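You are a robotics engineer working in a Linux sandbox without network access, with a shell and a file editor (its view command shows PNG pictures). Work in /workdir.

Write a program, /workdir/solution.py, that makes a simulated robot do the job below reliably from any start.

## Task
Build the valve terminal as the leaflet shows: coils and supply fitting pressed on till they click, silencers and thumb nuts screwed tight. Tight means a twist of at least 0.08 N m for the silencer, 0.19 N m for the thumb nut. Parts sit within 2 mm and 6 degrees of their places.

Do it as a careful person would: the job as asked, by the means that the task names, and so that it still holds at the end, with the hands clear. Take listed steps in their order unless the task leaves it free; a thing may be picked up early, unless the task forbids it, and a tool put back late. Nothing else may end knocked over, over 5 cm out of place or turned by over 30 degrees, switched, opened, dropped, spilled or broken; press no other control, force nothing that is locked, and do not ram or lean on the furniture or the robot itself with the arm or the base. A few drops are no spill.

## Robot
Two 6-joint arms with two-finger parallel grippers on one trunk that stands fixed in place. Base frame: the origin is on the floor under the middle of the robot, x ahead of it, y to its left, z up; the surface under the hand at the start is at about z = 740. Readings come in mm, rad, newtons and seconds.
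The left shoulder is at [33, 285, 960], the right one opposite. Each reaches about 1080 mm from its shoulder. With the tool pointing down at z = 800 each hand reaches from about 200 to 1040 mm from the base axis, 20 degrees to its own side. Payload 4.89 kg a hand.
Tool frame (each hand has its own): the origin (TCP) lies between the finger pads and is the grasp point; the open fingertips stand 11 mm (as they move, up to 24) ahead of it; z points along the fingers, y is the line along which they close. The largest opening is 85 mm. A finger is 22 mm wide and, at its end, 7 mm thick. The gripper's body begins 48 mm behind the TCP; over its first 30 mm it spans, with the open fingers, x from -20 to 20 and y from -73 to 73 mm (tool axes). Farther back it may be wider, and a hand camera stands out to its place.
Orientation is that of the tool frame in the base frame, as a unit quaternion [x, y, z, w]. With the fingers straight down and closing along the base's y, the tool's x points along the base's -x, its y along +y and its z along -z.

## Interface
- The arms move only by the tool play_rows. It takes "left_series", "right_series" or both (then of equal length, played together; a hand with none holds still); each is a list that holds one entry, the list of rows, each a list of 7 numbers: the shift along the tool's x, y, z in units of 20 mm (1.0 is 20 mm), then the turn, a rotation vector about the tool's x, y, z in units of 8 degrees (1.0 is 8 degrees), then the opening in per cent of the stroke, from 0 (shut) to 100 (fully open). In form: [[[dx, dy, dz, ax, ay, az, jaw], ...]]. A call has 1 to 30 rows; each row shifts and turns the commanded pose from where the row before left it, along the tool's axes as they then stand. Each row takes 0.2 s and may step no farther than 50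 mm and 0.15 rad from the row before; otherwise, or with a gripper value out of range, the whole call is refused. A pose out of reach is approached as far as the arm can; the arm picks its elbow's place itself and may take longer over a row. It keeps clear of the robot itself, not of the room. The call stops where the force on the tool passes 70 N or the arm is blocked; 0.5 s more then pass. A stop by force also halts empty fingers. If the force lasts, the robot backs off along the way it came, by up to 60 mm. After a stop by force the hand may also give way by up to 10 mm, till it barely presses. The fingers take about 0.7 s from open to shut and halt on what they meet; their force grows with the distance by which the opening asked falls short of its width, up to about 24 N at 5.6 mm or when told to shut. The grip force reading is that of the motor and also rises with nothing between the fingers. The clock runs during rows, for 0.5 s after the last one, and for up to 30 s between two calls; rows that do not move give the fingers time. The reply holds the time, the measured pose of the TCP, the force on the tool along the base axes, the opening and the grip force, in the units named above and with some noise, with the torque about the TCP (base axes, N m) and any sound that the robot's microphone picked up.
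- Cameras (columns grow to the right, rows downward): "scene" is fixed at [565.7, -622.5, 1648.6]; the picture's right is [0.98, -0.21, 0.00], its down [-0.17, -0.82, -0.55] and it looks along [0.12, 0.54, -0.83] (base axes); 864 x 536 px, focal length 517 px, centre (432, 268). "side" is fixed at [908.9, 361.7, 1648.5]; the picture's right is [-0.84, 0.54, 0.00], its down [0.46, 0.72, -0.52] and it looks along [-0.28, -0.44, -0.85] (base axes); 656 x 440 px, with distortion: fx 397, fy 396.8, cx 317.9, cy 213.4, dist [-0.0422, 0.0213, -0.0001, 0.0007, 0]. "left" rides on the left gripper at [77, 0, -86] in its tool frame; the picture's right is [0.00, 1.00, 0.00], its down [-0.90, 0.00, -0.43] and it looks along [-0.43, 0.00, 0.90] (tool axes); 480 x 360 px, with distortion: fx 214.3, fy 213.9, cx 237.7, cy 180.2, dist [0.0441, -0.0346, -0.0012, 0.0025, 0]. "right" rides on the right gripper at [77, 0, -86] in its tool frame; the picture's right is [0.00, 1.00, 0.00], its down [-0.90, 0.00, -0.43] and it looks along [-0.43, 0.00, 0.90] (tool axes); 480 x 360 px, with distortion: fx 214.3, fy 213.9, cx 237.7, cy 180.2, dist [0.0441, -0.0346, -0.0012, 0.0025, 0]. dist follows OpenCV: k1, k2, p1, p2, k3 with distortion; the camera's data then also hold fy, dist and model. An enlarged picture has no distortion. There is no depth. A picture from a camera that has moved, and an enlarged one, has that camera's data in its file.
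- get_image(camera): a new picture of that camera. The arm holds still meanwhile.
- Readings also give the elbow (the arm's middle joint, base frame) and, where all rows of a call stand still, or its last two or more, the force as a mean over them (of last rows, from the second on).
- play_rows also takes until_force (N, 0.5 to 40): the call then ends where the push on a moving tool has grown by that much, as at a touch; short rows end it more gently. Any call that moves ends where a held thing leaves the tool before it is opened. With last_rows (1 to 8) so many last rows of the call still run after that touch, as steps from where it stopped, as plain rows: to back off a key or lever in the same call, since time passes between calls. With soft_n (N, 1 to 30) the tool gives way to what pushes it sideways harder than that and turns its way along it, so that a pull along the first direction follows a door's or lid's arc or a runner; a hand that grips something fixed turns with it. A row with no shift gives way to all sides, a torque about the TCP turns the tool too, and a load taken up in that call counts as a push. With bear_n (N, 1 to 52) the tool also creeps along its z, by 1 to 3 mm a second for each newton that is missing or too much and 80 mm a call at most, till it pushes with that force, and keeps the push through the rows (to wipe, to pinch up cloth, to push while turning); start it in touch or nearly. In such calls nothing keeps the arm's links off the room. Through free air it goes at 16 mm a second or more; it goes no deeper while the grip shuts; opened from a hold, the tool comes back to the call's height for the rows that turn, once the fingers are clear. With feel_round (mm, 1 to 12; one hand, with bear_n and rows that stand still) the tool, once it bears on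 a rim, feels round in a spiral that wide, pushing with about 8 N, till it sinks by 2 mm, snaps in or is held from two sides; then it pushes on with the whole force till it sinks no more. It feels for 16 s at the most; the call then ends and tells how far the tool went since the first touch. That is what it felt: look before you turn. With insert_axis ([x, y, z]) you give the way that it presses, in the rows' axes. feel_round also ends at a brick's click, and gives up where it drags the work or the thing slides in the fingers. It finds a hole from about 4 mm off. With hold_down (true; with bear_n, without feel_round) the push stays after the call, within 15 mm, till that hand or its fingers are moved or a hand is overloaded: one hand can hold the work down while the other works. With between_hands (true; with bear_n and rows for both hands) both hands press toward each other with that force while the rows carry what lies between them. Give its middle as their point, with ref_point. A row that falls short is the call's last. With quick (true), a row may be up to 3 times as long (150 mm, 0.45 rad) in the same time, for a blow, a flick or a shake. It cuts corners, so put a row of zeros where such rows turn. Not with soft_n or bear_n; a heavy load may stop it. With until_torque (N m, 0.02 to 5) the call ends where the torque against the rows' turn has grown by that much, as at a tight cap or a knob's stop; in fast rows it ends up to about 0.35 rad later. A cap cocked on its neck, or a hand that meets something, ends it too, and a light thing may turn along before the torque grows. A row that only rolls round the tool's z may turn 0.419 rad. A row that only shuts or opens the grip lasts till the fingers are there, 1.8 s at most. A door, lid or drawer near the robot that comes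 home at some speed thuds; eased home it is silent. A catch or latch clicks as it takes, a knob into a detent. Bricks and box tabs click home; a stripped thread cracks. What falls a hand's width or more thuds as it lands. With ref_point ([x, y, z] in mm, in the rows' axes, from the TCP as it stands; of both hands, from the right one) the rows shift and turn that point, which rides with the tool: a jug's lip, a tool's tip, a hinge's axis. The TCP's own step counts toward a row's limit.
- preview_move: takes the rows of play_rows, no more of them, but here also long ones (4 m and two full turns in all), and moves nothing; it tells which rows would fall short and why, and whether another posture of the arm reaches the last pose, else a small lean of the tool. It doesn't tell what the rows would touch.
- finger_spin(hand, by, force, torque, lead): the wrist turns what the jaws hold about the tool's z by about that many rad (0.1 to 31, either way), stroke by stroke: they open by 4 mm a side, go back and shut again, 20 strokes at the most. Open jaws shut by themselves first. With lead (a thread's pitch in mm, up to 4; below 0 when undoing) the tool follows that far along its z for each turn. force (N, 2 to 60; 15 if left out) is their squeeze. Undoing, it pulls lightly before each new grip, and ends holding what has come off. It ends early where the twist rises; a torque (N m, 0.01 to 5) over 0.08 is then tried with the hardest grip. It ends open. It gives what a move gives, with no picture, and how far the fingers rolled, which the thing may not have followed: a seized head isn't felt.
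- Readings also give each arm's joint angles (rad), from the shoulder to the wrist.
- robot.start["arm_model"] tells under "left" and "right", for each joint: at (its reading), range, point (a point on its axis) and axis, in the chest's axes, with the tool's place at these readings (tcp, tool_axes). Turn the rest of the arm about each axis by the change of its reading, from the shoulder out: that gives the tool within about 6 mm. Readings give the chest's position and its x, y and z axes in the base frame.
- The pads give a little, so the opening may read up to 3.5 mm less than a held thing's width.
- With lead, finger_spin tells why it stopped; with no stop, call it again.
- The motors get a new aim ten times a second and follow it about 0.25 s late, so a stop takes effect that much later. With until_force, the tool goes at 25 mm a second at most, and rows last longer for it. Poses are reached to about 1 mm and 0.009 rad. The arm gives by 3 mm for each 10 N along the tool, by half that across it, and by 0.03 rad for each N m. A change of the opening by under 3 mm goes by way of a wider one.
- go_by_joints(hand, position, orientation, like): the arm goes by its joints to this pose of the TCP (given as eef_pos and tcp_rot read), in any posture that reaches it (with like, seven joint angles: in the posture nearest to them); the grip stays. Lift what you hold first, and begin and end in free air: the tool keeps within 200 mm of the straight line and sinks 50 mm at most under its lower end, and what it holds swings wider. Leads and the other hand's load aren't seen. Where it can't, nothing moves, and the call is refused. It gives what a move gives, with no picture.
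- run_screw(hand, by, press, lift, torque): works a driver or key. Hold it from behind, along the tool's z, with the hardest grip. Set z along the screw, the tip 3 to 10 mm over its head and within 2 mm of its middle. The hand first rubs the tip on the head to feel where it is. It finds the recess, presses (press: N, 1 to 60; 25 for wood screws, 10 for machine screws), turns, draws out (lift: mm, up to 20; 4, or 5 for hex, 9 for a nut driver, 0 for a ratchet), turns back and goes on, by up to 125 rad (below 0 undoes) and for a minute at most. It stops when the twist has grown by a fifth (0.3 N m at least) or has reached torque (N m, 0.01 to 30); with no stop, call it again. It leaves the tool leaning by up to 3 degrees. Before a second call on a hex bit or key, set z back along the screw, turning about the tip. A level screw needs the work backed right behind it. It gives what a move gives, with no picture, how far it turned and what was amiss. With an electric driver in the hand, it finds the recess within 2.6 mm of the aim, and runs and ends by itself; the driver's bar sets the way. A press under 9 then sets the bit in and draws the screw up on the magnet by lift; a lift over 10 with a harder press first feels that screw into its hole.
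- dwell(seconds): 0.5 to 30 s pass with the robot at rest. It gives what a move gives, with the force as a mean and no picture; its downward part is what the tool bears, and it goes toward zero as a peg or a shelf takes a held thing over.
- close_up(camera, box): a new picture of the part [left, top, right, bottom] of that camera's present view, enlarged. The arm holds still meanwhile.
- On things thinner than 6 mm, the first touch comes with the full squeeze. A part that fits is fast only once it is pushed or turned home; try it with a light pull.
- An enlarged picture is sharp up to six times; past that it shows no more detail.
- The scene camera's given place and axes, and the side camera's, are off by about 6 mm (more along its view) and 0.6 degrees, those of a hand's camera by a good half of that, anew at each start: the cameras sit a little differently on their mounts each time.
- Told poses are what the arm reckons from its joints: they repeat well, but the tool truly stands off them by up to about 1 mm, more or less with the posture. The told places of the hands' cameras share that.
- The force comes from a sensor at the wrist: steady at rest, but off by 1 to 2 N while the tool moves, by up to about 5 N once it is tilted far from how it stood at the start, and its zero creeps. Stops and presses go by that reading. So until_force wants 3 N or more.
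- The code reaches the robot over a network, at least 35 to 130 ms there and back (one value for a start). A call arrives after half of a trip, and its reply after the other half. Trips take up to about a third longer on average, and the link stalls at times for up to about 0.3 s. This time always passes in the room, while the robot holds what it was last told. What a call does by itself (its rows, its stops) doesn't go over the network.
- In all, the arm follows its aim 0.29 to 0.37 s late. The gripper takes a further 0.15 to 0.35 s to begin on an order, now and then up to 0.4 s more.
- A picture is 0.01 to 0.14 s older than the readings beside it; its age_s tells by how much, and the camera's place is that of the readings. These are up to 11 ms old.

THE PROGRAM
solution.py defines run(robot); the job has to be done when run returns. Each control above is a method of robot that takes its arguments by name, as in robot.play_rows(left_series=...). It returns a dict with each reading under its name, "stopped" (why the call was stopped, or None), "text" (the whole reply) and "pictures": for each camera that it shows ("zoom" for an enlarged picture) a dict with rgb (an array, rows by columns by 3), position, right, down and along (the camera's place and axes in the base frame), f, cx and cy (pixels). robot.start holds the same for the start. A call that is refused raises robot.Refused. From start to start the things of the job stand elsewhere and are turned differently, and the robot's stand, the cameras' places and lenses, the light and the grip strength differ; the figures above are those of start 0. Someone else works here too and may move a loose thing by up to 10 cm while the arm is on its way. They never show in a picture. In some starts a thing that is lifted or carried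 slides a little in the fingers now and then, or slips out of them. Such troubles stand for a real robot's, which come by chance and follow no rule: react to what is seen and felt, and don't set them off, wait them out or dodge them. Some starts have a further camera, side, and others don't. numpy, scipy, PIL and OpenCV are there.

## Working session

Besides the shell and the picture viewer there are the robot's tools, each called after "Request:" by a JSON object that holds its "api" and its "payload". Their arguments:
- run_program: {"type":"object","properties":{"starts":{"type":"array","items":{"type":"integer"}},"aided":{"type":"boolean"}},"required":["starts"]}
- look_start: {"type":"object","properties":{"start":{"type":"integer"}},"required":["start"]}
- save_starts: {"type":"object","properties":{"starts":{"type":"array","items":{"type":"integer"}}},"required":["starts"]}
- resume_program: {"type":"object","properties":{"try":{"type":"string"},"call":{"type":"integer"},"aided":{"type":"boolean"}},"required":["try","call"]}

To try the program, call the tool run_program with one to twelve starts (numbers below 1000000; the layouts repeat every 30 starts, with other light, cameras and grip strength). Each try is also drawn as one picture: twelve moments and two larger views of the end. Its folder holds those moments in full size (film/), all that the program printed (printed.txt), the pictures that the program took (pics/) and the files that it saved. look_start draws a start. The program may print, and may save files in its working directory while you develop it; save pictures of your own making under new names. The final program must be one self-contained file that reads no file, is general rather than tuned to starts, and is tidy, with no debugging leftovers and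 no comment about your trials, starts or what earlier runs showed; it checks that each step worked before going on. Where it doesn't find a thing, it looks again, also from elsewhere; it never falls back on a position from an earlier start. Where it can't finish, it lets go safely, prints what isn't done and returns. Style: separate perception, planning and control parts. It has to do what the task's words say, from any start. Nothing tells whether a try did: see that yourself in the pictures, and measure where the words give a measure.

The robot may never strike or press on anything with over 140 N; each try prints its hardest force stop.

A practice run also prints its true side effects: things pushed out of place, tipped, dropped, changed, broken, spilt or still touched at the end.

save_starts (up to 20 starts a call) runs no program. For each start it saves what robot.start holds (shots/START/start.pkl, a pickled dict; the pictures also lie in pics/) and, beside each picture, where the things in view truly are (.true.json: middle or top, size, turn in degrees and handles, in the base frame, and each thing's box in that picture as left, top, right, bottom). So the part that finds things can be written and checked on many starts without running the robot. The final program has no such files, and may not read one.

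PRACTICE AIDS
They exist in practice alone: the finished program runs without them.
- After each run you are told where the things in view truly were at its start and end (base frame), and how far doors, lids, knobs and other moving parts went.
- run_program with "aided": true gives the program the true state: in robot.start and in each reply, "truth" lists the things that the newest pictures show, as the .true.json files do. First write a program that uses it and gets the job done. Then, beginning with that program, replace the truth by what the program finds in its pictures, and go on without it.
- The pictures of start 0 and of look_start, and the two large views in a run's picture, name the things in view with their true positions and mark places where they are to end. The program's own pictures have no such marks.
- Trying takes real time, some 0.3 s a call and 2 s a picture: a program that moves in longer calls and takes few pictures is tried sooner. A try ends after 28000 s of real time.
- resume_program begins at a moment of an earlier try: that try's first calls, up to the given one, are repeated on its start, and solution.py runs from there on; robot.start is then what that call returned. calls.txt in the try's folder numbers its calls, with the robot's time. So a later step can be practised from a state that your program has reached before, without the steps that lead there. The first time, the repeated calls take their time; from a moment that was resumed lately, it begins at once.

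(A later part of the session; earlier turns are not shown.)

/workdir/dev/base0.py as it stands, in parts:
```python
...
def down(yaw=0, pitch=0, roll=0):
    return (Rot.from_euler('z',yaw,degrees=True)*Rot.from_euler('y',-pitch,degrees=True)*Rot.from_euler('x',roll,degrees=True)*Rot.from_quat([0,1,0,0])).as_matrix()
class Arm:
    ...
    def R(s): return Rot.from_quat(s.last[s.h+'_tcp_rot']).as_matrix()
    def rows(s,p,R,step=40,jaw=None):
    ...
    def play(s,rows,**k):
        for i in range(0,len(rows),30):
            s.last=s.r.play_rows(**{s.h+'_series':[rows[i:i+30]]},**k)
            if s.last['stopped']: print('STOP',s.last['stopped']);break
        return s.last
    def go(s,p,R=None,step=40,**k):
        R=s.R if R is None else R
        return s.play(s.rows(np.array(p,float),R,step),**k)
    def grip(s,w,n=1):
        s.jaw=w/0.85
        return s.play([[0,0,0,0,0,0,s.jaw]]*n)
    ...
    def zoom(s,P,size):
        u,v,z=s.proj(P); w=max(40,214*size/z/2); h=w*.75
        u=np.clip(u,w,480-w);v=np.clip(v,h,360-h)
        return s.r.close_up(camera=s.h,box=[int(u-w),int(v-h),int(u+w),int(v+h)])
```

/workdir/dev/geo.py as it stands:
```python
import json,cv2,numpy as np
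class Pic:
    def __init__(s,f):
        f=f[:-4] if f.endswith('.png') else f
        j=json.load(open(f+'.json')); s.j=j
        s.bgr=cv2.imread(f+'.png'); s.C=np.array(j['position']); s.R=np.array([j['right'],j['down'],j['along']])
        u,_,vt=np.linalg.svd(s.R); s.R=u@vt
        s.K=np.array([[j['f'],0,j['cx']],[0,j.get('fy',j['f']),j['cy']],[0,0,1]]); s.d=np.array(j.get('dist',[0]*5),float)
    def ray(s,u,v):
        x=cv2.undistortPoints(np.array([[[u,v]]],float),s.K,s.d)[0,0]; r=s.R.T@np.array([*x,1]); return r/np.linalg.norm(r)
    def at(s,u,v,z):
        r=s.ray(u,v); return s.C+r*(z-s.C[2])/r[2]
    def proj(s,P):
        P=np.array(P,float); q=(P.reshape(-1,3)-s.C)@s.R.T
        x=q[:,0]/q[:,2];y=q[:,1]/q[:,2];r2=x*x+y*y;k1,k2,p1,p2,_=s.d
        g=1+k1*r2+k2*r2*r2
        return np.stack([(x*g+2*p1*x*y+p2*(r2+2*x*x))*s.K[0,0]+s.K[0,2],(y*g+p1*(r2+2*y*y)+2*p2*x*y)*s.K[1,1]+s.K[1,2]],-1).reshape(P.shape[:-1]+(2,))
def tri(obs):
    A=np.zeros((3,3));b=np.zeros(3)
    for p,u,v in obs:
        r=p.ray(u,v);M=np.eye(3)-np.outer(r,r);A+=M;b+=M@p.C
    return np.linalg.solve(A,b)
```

View /workdir/v/a.jpg

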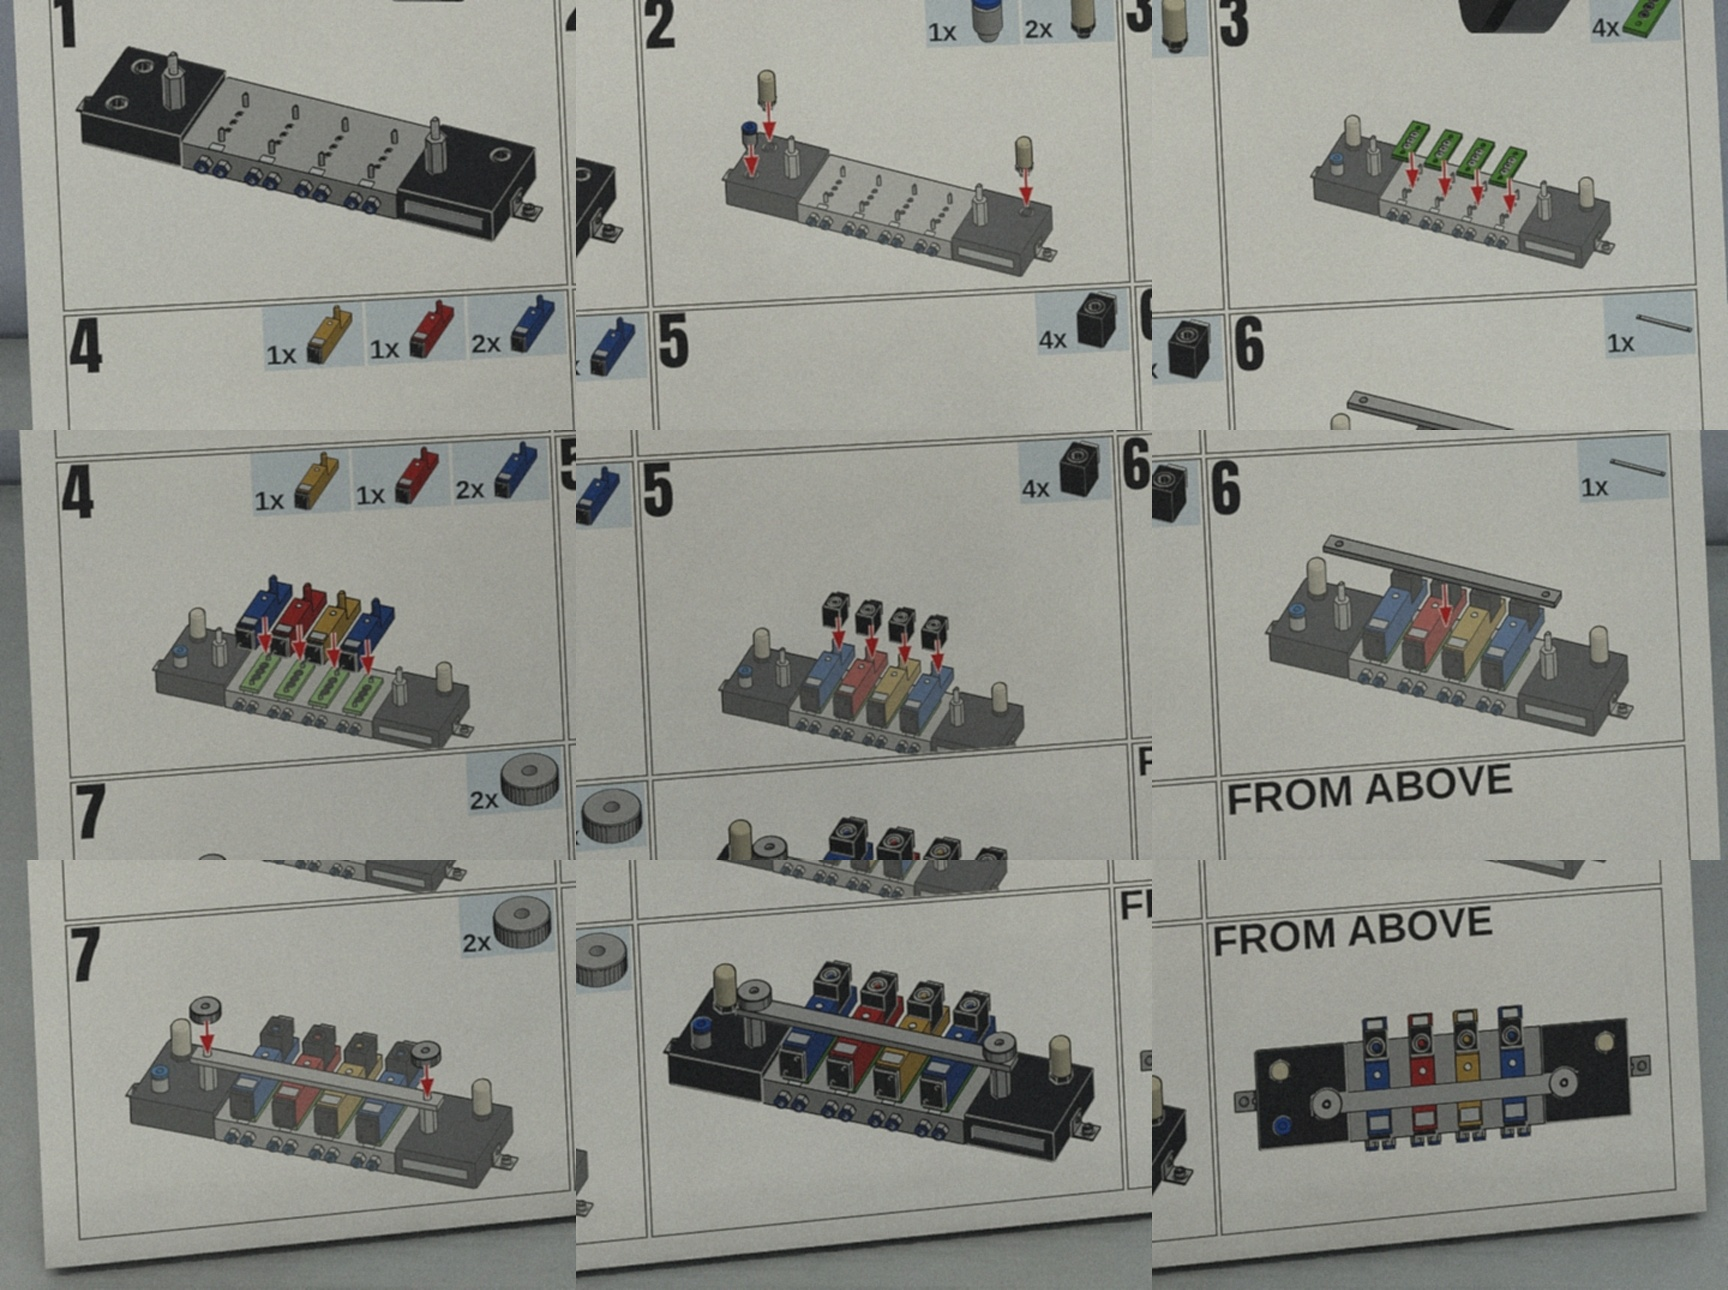

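View /workdir/v/b.jpg

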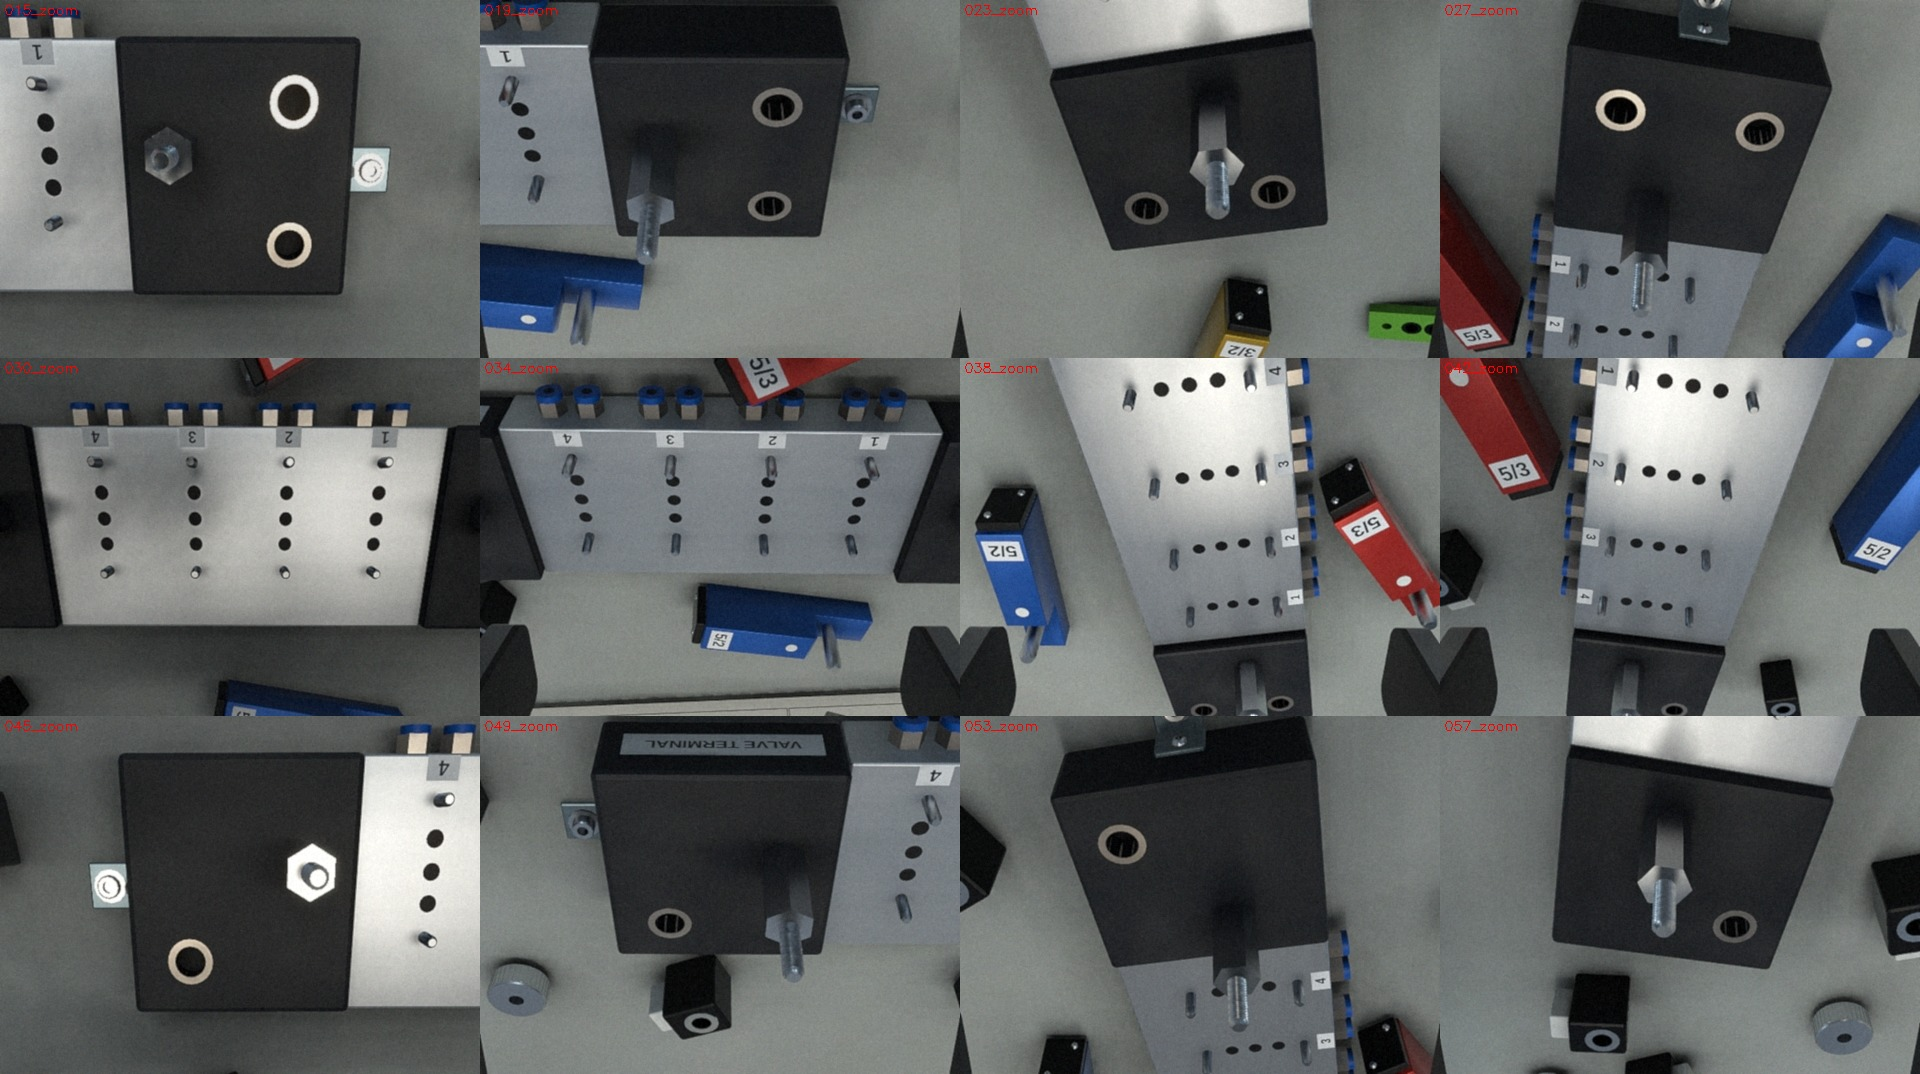

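View /workdir/v/c.jpg

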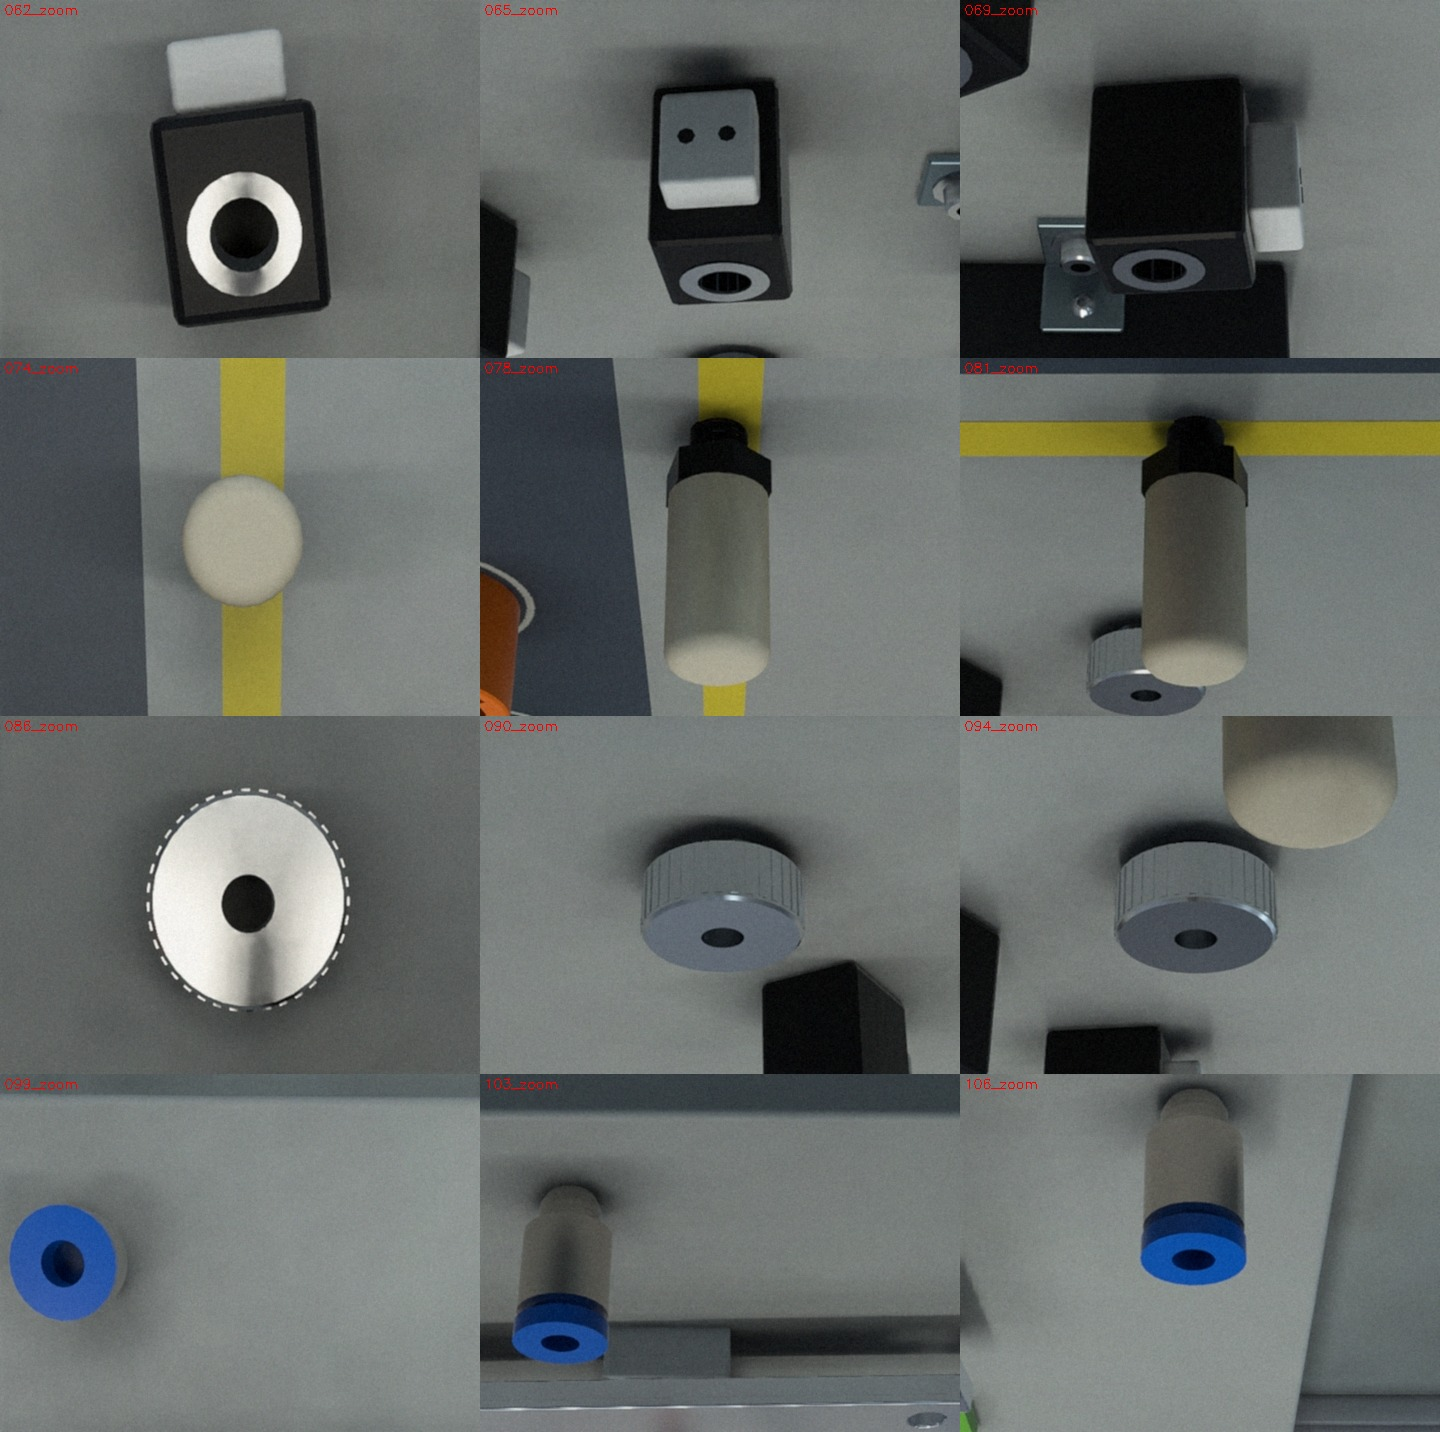

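View /workdir/v/d.jpg

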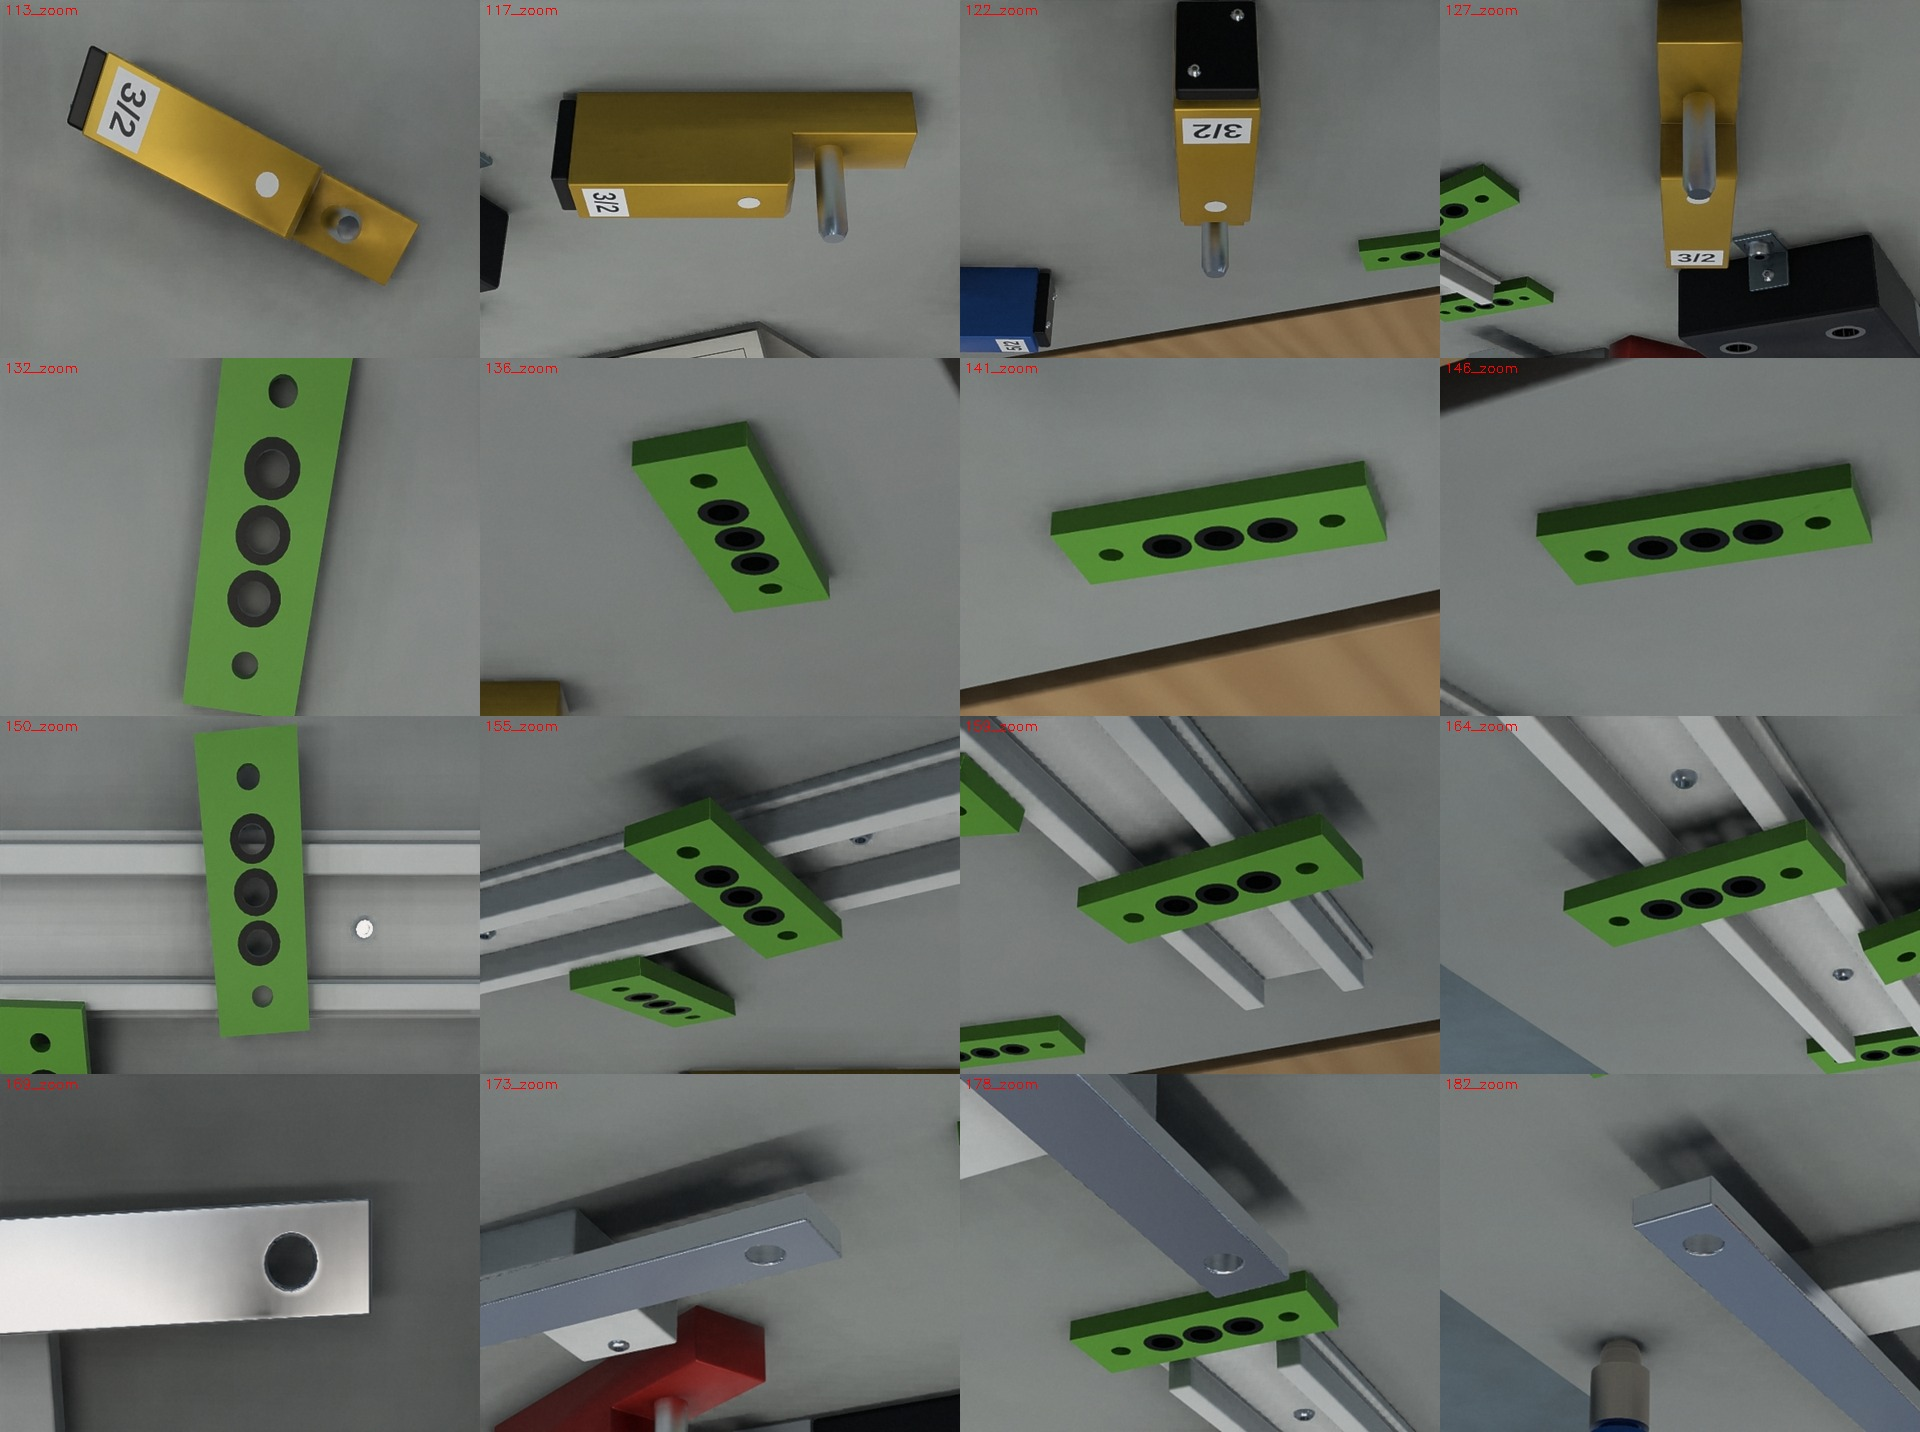

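```bash
cd /workdir; cat > dev/g1.py <<'E'
import sys;sys.path.insert(0,'dev')
from geo import *
from scipy.optimize import least_squares
from scipy.spatial.transform import Rotation as Rot
np.set_printoptions(precision=2,suppress=True,linewidth=150)
P=lambda n:Pic(f'runs/004_start0/pics/{n:03d}_zoom')
ids=[15,19,23,27,30,34,38,42,45,49,53,57]
import glob
ids=[int(f.split('/')[-1][:3]) for f in sorted(glob.glob('runs/004_start0/pics/*zoom.png'))][9:21]
ps=[P(i) for i in ids]
def o(u,v): return (ps[int(v//358)*4+int(u//480)],u%480,v%358)
pts={'d4f':[(101,493),(577,480),(1217,380),(435,838),(920,828)],'d4m':[(104,519),(582,499),(1189,384),(431,871),(913,852)],'d4r':[(106,544),(585,517),(1161,389),(427,903),(907,875)],
'd1f':[(378,493),(863,483),(1664,381),(45,122),(520,109)],'d1m':[(376,519),(859,502),(1692,386),(49,155),(526,133)],'d1r':[(373,544),(854,520),(1720,390),(53,187),(532,156)],
'fit':[(294,101),(777,107),(1273,191),(1620,109)],'silL':[(289,245),(769,206),(1146,207),(1759,131)],'silR':[(190,961),(669,923),(1122,844),(1734,926)],
'pin1r':[(374,573),(853,552),(1754,408),(535,200)],'pin4f':[(449,799),(936,820),(1251,386)],
'studR':[(318,878),(794,975),(1239,1025),(1663,930)],'hexR':[(311,872),(789,927),(1236,975),(1664,884)],'studL':[(161,160),(646,258),(1218,212),(1642,309)],'hexL':[(168,155),(651,209),(1216,166)],
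'cLf':[(359,39),(847,59),(1327,223),(1569,43)],'cLr':[(343,292),(820,235),(1113,249),(1830,88)],'cLif':[(118,39),(591,56),(1313,42),(1555,226)],'cLir':[(134,292),(618,235),(1052,80),(1769,252)],
'cRf':[(120,755),(593,774),(1314,759),(1553,941)],'cRr':[(137,1009),(619,952),(1052,800),(1769,967)],'cRif':[(363,755),(851,776),(1329,941),(1568,757)],}
X={}
for k,l in pts.items():
    X[k]=tri([o(*p) for p in l]); 
c=(X['d4m']+X['d1m'])/2; print(c)
for k,l in pts.items():
    print(k,X[k]-c,np.array([np.linalg.norm(o(*p)[0].proj(X[k])-o(*p)[1:]) for p in l]))
E
python3 dev/g1.py
```

```text
[ 722.49 -105.32  764.15]
d4f [ -9.74 -56.8   -0.08] [0.39 1.51 3.57 1.67 2.21]
d4m [  0.2  -56.87  -0.17] [0.34 1.07 3.2  1.5  2.51]
d4r [ 10.03 -57.11   0.31] [0.34 1.39 3.44 1.72 2.01]
d1f [-10.03  56.78  -0.17] [2.37 1.12 3.72 1.32 1.74]
d1m [-0.2  56.87  0.17] [2.35 0.76 3.53 1.23 1.17]
d1r [ 9.85 56.81  0.12] [1.98 1.17 3.45 1.29 0.91]
fit [-16.35 137.13   6.41] [2.17 0.48 1.48 3.87]
silL [ 27.46 136.7    6.5 ] [2.08 0.52 1.21 3.97]
silR [  27.13 -137.13    6.83] [1.68 1.3  2.09 2.84]
pin1r [20.91 56.64  9.09] [1.5  0.52 2.52 3.56]
pin4f [-20.72 -56.78  10.06] [1.93 1.74 2.45]
studR [  -2.33 -100.06   52.47] [2.69 1.16 2.05 4.07]
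hexR [  -2.22 -100.32   34.17] [2.14 1.94 2.66 4.48]
studL [ -2.51 100.48  52.5 ] [2.04 0.61 1.68 3.13]
hexL [ -2.1  100.26  34.78] [0.36 0.26 0.23]
cLf [-33.19 156.23   5.46] [3.25 1.48 0.77 4.71]
cLr [ 44.22 155.89   5.74] [1.62 0.7  1.72 3.56]
cLif [-33.53  83.65   5.89] [3.66 2.17 1.5  2.84]
cLir [44.11 82.78  5.52] [0.97 0.87 1.14 0.94]
cRf [ -33.57 -155.46    5.87] [3.01 1.49 2.2  3.05]
cRr [  43.97 -156.06    5.85] [0.95 1.83 2.4  1.55]
cRif [-33.24 -82.75   5.8 ] [3.88 1.09 0.85 3.76]
```

```bash
cd /workdir; cat > dev/truth.py <<'E'
import json,glob
def truth(s):
    th={}
    for f in glob.glob(f'/workdir/shots/{s%30}/pics/*.true.json'):
        for t in json.load(open(f))['things']: th[(t['name'],tuple(t['centre']))]=t
    return list(th.values())
E
cat > dev/t2.py <<'E'
import sys;sys.path.insert(0,'dev')
from truth import *; import numpy as np, pickle
for s in range(30):
    T=truth(s); out=[]
    for t in T:
        c=np.array(t['centre'][:2]); d=min(np.linalg.norm(c-[60,420]),np.linalg.norm(c-[60,-420]))
        if d>880: out.append((t['name'],t['centre'][:2],t['yaw'],int(d)))
    st=pickle.load(open(f'shots/{s}/start.pkl','rb'))
    print(s,st['arm_model']['left']['point'][0],st['pictures']['left']['cx'],out)
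E
python3 dev/t2.py
```

```text
0 [60.0, 420.0, 0.0] 237.7 []
1 [60.0, 420.0, 0.0] 237.7 []
2 [60.0, 420.0, 0.0] 237.7 []
3 [60.0, 420.0, 0.0] 237.7 [('gold valve', [884.0, -26.0], -45.0, 913)]
4 [60.0, 420.0, 0.0] 237.7 [('silencer', [951.0, -215.0], -115.0, 914)]
5 [60.0, 420.0, 0.0] 237.7 []
6 [60.0, 420.0, 0.0] 237.7 []
7 [60.0, 420.0, 0.0] 237.7 []
8 [60.0, 420.0, 0.0] 237.7 []
9 [60.0, 420.0, 0.0] 237.7 []
10 [60.0, 420.0, 0.0] 237.7 []
11 [60.0, 420.0, 0.0] 237.7 []
12 [60.0, 420.0, 0.0] 237.7 [('blue valve', [917.0, 95.0], 174.0, 916), ('blue valve', [971.0, 378.0], -82.0, 911), ('solenoid coil', [936.0, -69.0], -73.0, 943)]
13 [60.0, 420.0, 0.0] 237.7 [('blue valve', [876.0, -42.0], -135.0, 899), ('solenoid coil', [994.0, -269.0], 45.0, 946)]
14 [60.0, 420.0, 0.0] 237.7 [('gold valve', [957.0, 207.0], -12.0, 921), ('solenoid coil', [1051.0, -181.0], -97.0, 1019), ('silencer', [966.0, 17.0], 21.0, 991)]
15 [60.0, 420.0, 0.0] 237.7 [('gold valve', [951.0, 230.0], -71.0, 911), ('solenoid coil', [875.0, -65.0], 173.0, 888), ('silencer', [905.0, -111.0], -132.0, 899)]
16 [60.0, 420.0, 0.0] 237.7 [('silencer', [889.0, 22.0], -31.0, 919)]
17 [60.0, 420.0, 0.0] 237.7 [('blue valve', [1002.0, 480.0], -112.0, 943), ('thumb nut', [877.0, 67.0], -29.0, 889)]
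18 [60.0, 420.0, 0.0] 237.7 []
19 [60.0, 420.0, 0.0] 237.7 [('blue valve', [964.0, 352.0], -125.0, 906), ('solenoid coil', [1031.0, -289.0], 66.0, 979), ('silencer', [940.0, -219.0], -63.0, 902)]
20 [60.0, 420.0, 0.0] 237.7 [('solenoid coil', [851.0, -8.0], 40.0, 891)]
21 [60.0, 420.0, 0.0] 237.7 []
22 [60.0, 420.0, 0.0] 237.7 [('solenoid coil', [869.0, -41.0], 149.0, 893)]
23 [60.0, 420.0, 0.0] 237.7 [('blue valve', [939.0, 56.0], 7.0, 951), ('solenoid coil', [1061.0, -159.0], 151.0, 1034), ('solenoid coil', [888.0, -26.0], 76.0, 916), ('thumb nut', [914.0, -127.0], 27.0, 902)]
24 [60.0, 420.0, 0.0] 237.7 [('blue valve', [856.0, 5.0], 5.0, 897)]
25 [60.0, 420.0, 0.0] 237.7 []
26 [60.0, 420.0, 0.0] 237.7 [('blue valve', [956.0, 192.0], 163.0, 924), ('red valve', [1004.0, 304.0], -60.0, 951)]
27 [60.0, 420.0, 0.0] 237.7 [('blue valve', [939.0, 308.0], -162.0, 886), ('red valve', [986.0, 65.0], 168.0, 991), ('gold valve', [996.0, 369.0], -3.0, 937), ('solenoid coil', [908.0, 12.0], -158.0, 941), ('silencer', [909.0, -121.0], 11.0, 900)]
28 [60.0, 420.0, 0.0] 237.7 [('silencer', [910.0, -51.0], 150.0, 926)]
29 [60.0, 420.0, 0.0] 237.7 [('red valve', [912.0, 152.0], -19.0, 893), ('solenoid coil', [977.0, -299.0], 6.0, 924), ('solenoid coil', [963.0, -237.0], -78.0, 921), ('silencer', [903.0, -144.0], 59.0, 887), ('thumb nut', [902.0, 25.0], 110.0, 930)]
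```

```bash
cd /workdir; cat dev/base0.py > solution.py; cat >> solution.py <<'E'
np.set_printoptions(precision=2,suppress=True,linewidth=150)
def run(robot):
    L=Arm(robot,'left');R=Arm(robot,'right');t=time.time()
    def st(A,m): 
        l=A.last; print(m,l['time'],round(time.time()-t,1),A.p,np.degrees(Rot.from_matrix(A.R@down().T).as_rotvec()),l[A.h+'_wrist_force'],l[A.h+'_torque'],l[A.h+'_gripper_width'],l[A.h+'_grasp_force'],l['stopped'],[x for x in l['text'].split('\n') if not x.startswith(('left','right','chest','time'))])
    L.go([520,200,1080],down(-90,60)); st(L,'L')
    for yaw in (0,90):
        R.go([520,-100,1000],down(yaw))
        for w in (85,58,20):
            R.grip(w); st(R,f'grip {w}')
            L.zoom([520,-100,1030],200)
        L.zoom([520,-100,1120],450)
    L.go([500,450,1050],down())
    R.grip(85)
    R.go([830,-420,900],down()); st(R,'go 830 -420 900')
    for i in range(3): R.play([[0]*6+[100]]); st(R,'zero')
    for i in range(2): R.last=robot.dwell(seconds=1); st(R,'dwell')
    for i in range(5): R.play([[-0.01,0,0,0,0,0,100]]); st(R,'+0.2x')
    for i in range(3): R.play([[0,0.025,0,0,0,0,100]]); st(R,'+0.5y')
    for i in range(3): R.play([[0,-0.025,0,0,0,0.025,100]]); st(R,'-0.5y 0.2deg')
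    for i in range(3): R.go([830,-420,900],down()); st(R,'go 830 -420 900')
    R.go([830,-420,830],down()); st(R,'go 830')
    for w in (85,70,58,40,28,20,14,0):
        R.grip(w); st(R,f'grip {w}')
        R.zoom(R.p+[0,0,-8],w+45)
    R.go([830,-420,775],down());st(R,'775')
    R.go([830,-420,755],down(),step=1,until_force=4);st(R,'touch'); print(R.last['text'])
    R.last=robot.dwell(seconds=.5); st(R,'dwell')
    for i in range(2): R.play([[0]*6+[0]]*2); st(R,'zero')
    for i in range(4): R.play([[0,0,.05,0,0,0,0]]); st(R,'1 down')
    for i in range(2): R.play([[0]*6+[0]]*2); st(R,'zero')
    R.play([[0,0,-1,0,0,0,0]]); st(R,'20 up')
    R.go([830,-420,900],down());R.grip(85)
    for x in (960,975,980,985,990,1000):
        print(x,robot.preview_move(right_series=[R.rows(np.array([x,-420,900.]),down())])['text'][:500])
    print('end',time.time()-t)
E
```

```text
(no output)
```

Request:
{"api": "run_program", "payload": {"starts": [0], "aided": true}}

```text
start 0: the program ran to its end; ended at 78 s after 76 calls; force stops 0; side effects: none; picture: runs/005_start0/film.png
truly, at the start (base frame, mm): seal plate middle [706.0, 272.0, 742.0], turned -99.0 degrees; blue valve middle [820.0, -70.0, 760.0], turned -10.0 degrees; seal plate middle [590.0, 195.0, 753.0], turned -86.0 degrees; red valve middle [645.0, -60.0, 760.0], turned 27.0 degrees; seal plate middle [642.0, 145.0, 748.0], turned -92.0 degrees; gold valve middle [744.0, 151.0, 760.0], turned -26.0 degrees; seal plate middle [599.0, 62.0, 742.0], turned -91.0 degrees; blue valve middle [903.0, 213.0, 760.0], turned -118.0 degrees; clamp bar middle [576.0, -86.0, 754.0], turned -87.0 degrees; solenoid coil middle [744.0, -366.0, 754.0], turned -59.0 degrees; solenoid coil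 middle [706.0, -316.0, 754.0], turned 97.0 degrees; solenoid coil middle [815.0, -238.0, 754.0], turned -156.0 degrees; solenoid coil middle [626.0, -169.0, 754.0], turned -150.0 degrees; silencer middle [680.0, -469.0, 761.0], turned 16.0 degrees; thumb nut middle [691.0, -390.0, 747.0], turned 52.0 degrees; silencer middle [536.0, -184.0, 761.0], turned -70.0 degrees
truly, at the end (base frame, mm): seal plate middle [706.0, 272.0, 742.0], turned -99.0 degrees; blue valve middle [820.0, -70.0, 760.0], turned -10.0 degrees; seal plate middle [590.0, 195.0, 753.0], turned -86.0 degrees; red valve middle [645.0, -60.0, 760.0], turned 27.0 degrees; seal plate middle [642.0, 145.0, 748.0], turned -92.0 degrees; gold valve middle [744.0, 151.0, 760.0], turned -26.0 degrees; seal plate middle [599.0, 62.0, 742.0], turned -91.0 degrees; blue valve middle [903.0, 213.0, 760.0], turned -118.0 degrees; clamp bar middle [576.0, -86.0, 754.0], turned -87.0 degrees; solenoid coil middle [744.0, -366.0, 754.0], turned -59.0 degrees; solenoid coil middle [706.0, -316.0, 754.0], turned 97.0 degrees; solenoid coil middle [815.0, -238.0, 754.0], turned -156.0 degrees; solenoid coil middle [626.0, -169.0, 754.0], turned -150.0 degrees; silencer middle [680.0, -469.0, 761.0], turned 16.0 degrees; thumb nut middle [691.0, -390.0, 747.0], turned 52.0 degrees; silencer middle [536.0, -184.0, 761.0], turned -70.0 degrees
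as was asked; the commanded pose now lies on the row's line, as far along as the tool got
dwell 64.7 48.2 [ 829.5 -420.7  764. ] [-0.34  0.    0.  ] [0.1, 0.4, 0.2] [-0.06, 0.0, 0.02] 0.0 18.2 None []
zero 65.8 49.0 [ 829.5 -420.7  764. ] [-0.34  0.    0.  ] [-0.1, 0.3, 0.0] [-0.06, -0.01, 0.01] 0.0 18.4 None []
zero 67.0 49.6 [ 829.5 -420.7  764. ] [-0.34  0.    0.  ] [0.1, 0.4, -0.3] [-0.06, -0.01, 0.02] 0.0 17.6 None []
1 down 67.9 50.2 [ 829.5 -420.7  764. ] [-0.34  0.    0.  ] [-0.4, 0.2, 2.1] [-0.02, 0.0, 0.01] 0.0 18.8 None []
1 down 68.8 50.7 [ 829.5 -420.7  763.9] [-0.34  0.    0.  ] [-0.6, 0.1, 4.5] [-0.02, 0.04, 0.01] 0.0 18.5 None []
1 down 69.8 51.7 [ 829.5 -420.7  763.9] [-0.34  0.    0.  ] [-1.3, 0.1, 6.2] [-0.01, 0.05, 0.03] 0.0 17.7 None []
1 down 70.7 52.6 [ 829.5 -420.7  763.9] [-0.34  0.    0.  ] [-1.9, 0.1, 8.7] [0.0, 0.08, 0.02] 0.0 17.8 None []
zero 71.9 53.3 [ 829.5 -420.7  763.9] [-0.34  0.    0.  ] [-1.9, 0.3, 8.3] [-0.02, 0.07, 0.03] 0.0 18.0 None []
zero 73.0 54.0 [ 829.5 -420.7  763.9] [-0.34  0.    0.  ] [-2.2, 0.1, 8.5] [0.0, 0.03, 0.01] 0.0 17.7 None []
20 up 73.9 54.6 [ 829.3 -419.8  779.9] [-0.34  0.11  0.  ] [-0.2, -0.1, -0.4] [0.0, -0.03, 0.0] 0.0 18.3 None []
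960 every row is in reach
975 right hand would fall short: row 4 (row 4: joint 3 at its end (1 is at the shoulder); short by 7.0 mm and 0.0 rad; no clear posture reaches the last pose from here; it does with the tool turned by [0.0, -0.262, 0.0] rad about the base axes)
980 right hand would fall short: row 4 (row 4: joint 3 at its end (1 is at the shoulder); short by 12.0 mm and 0.0 rad; no clear posture reaches the last pose from here; it does with the tool turned by [0.367, -0.367, 0.0] rad about the base axes)
985 right hand would fall short: row 4 (row 4: joint 3 at its end (1 is at the shoulder); short by 17.0 mm and 0.0 rad; no clear posture reaches the last pose from here; it does with the tool turned by [0.367, -0.367, 0.0] rad about the base axes)
990 right hand would fall short: row 5 (row 5: joint 3 at its end (1 is at the shoulder); short by 23.0 mm and 0.0 rad; no clear posture reaches the last pose from here; it does with the tool turned by [0.367, -0.367, 0.0] rad about the base axes)
1000 right hand would fall short: row 5 (row 5: joint 3 at its end (1 is at the shoulder); short by 33.0 mm and 0.0 rad; no clear posture reaches the last pose from here; it does with the tool turned by [0.0, -0.524, 0.0] rad about the base axes)
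end 57.569878339767456
```

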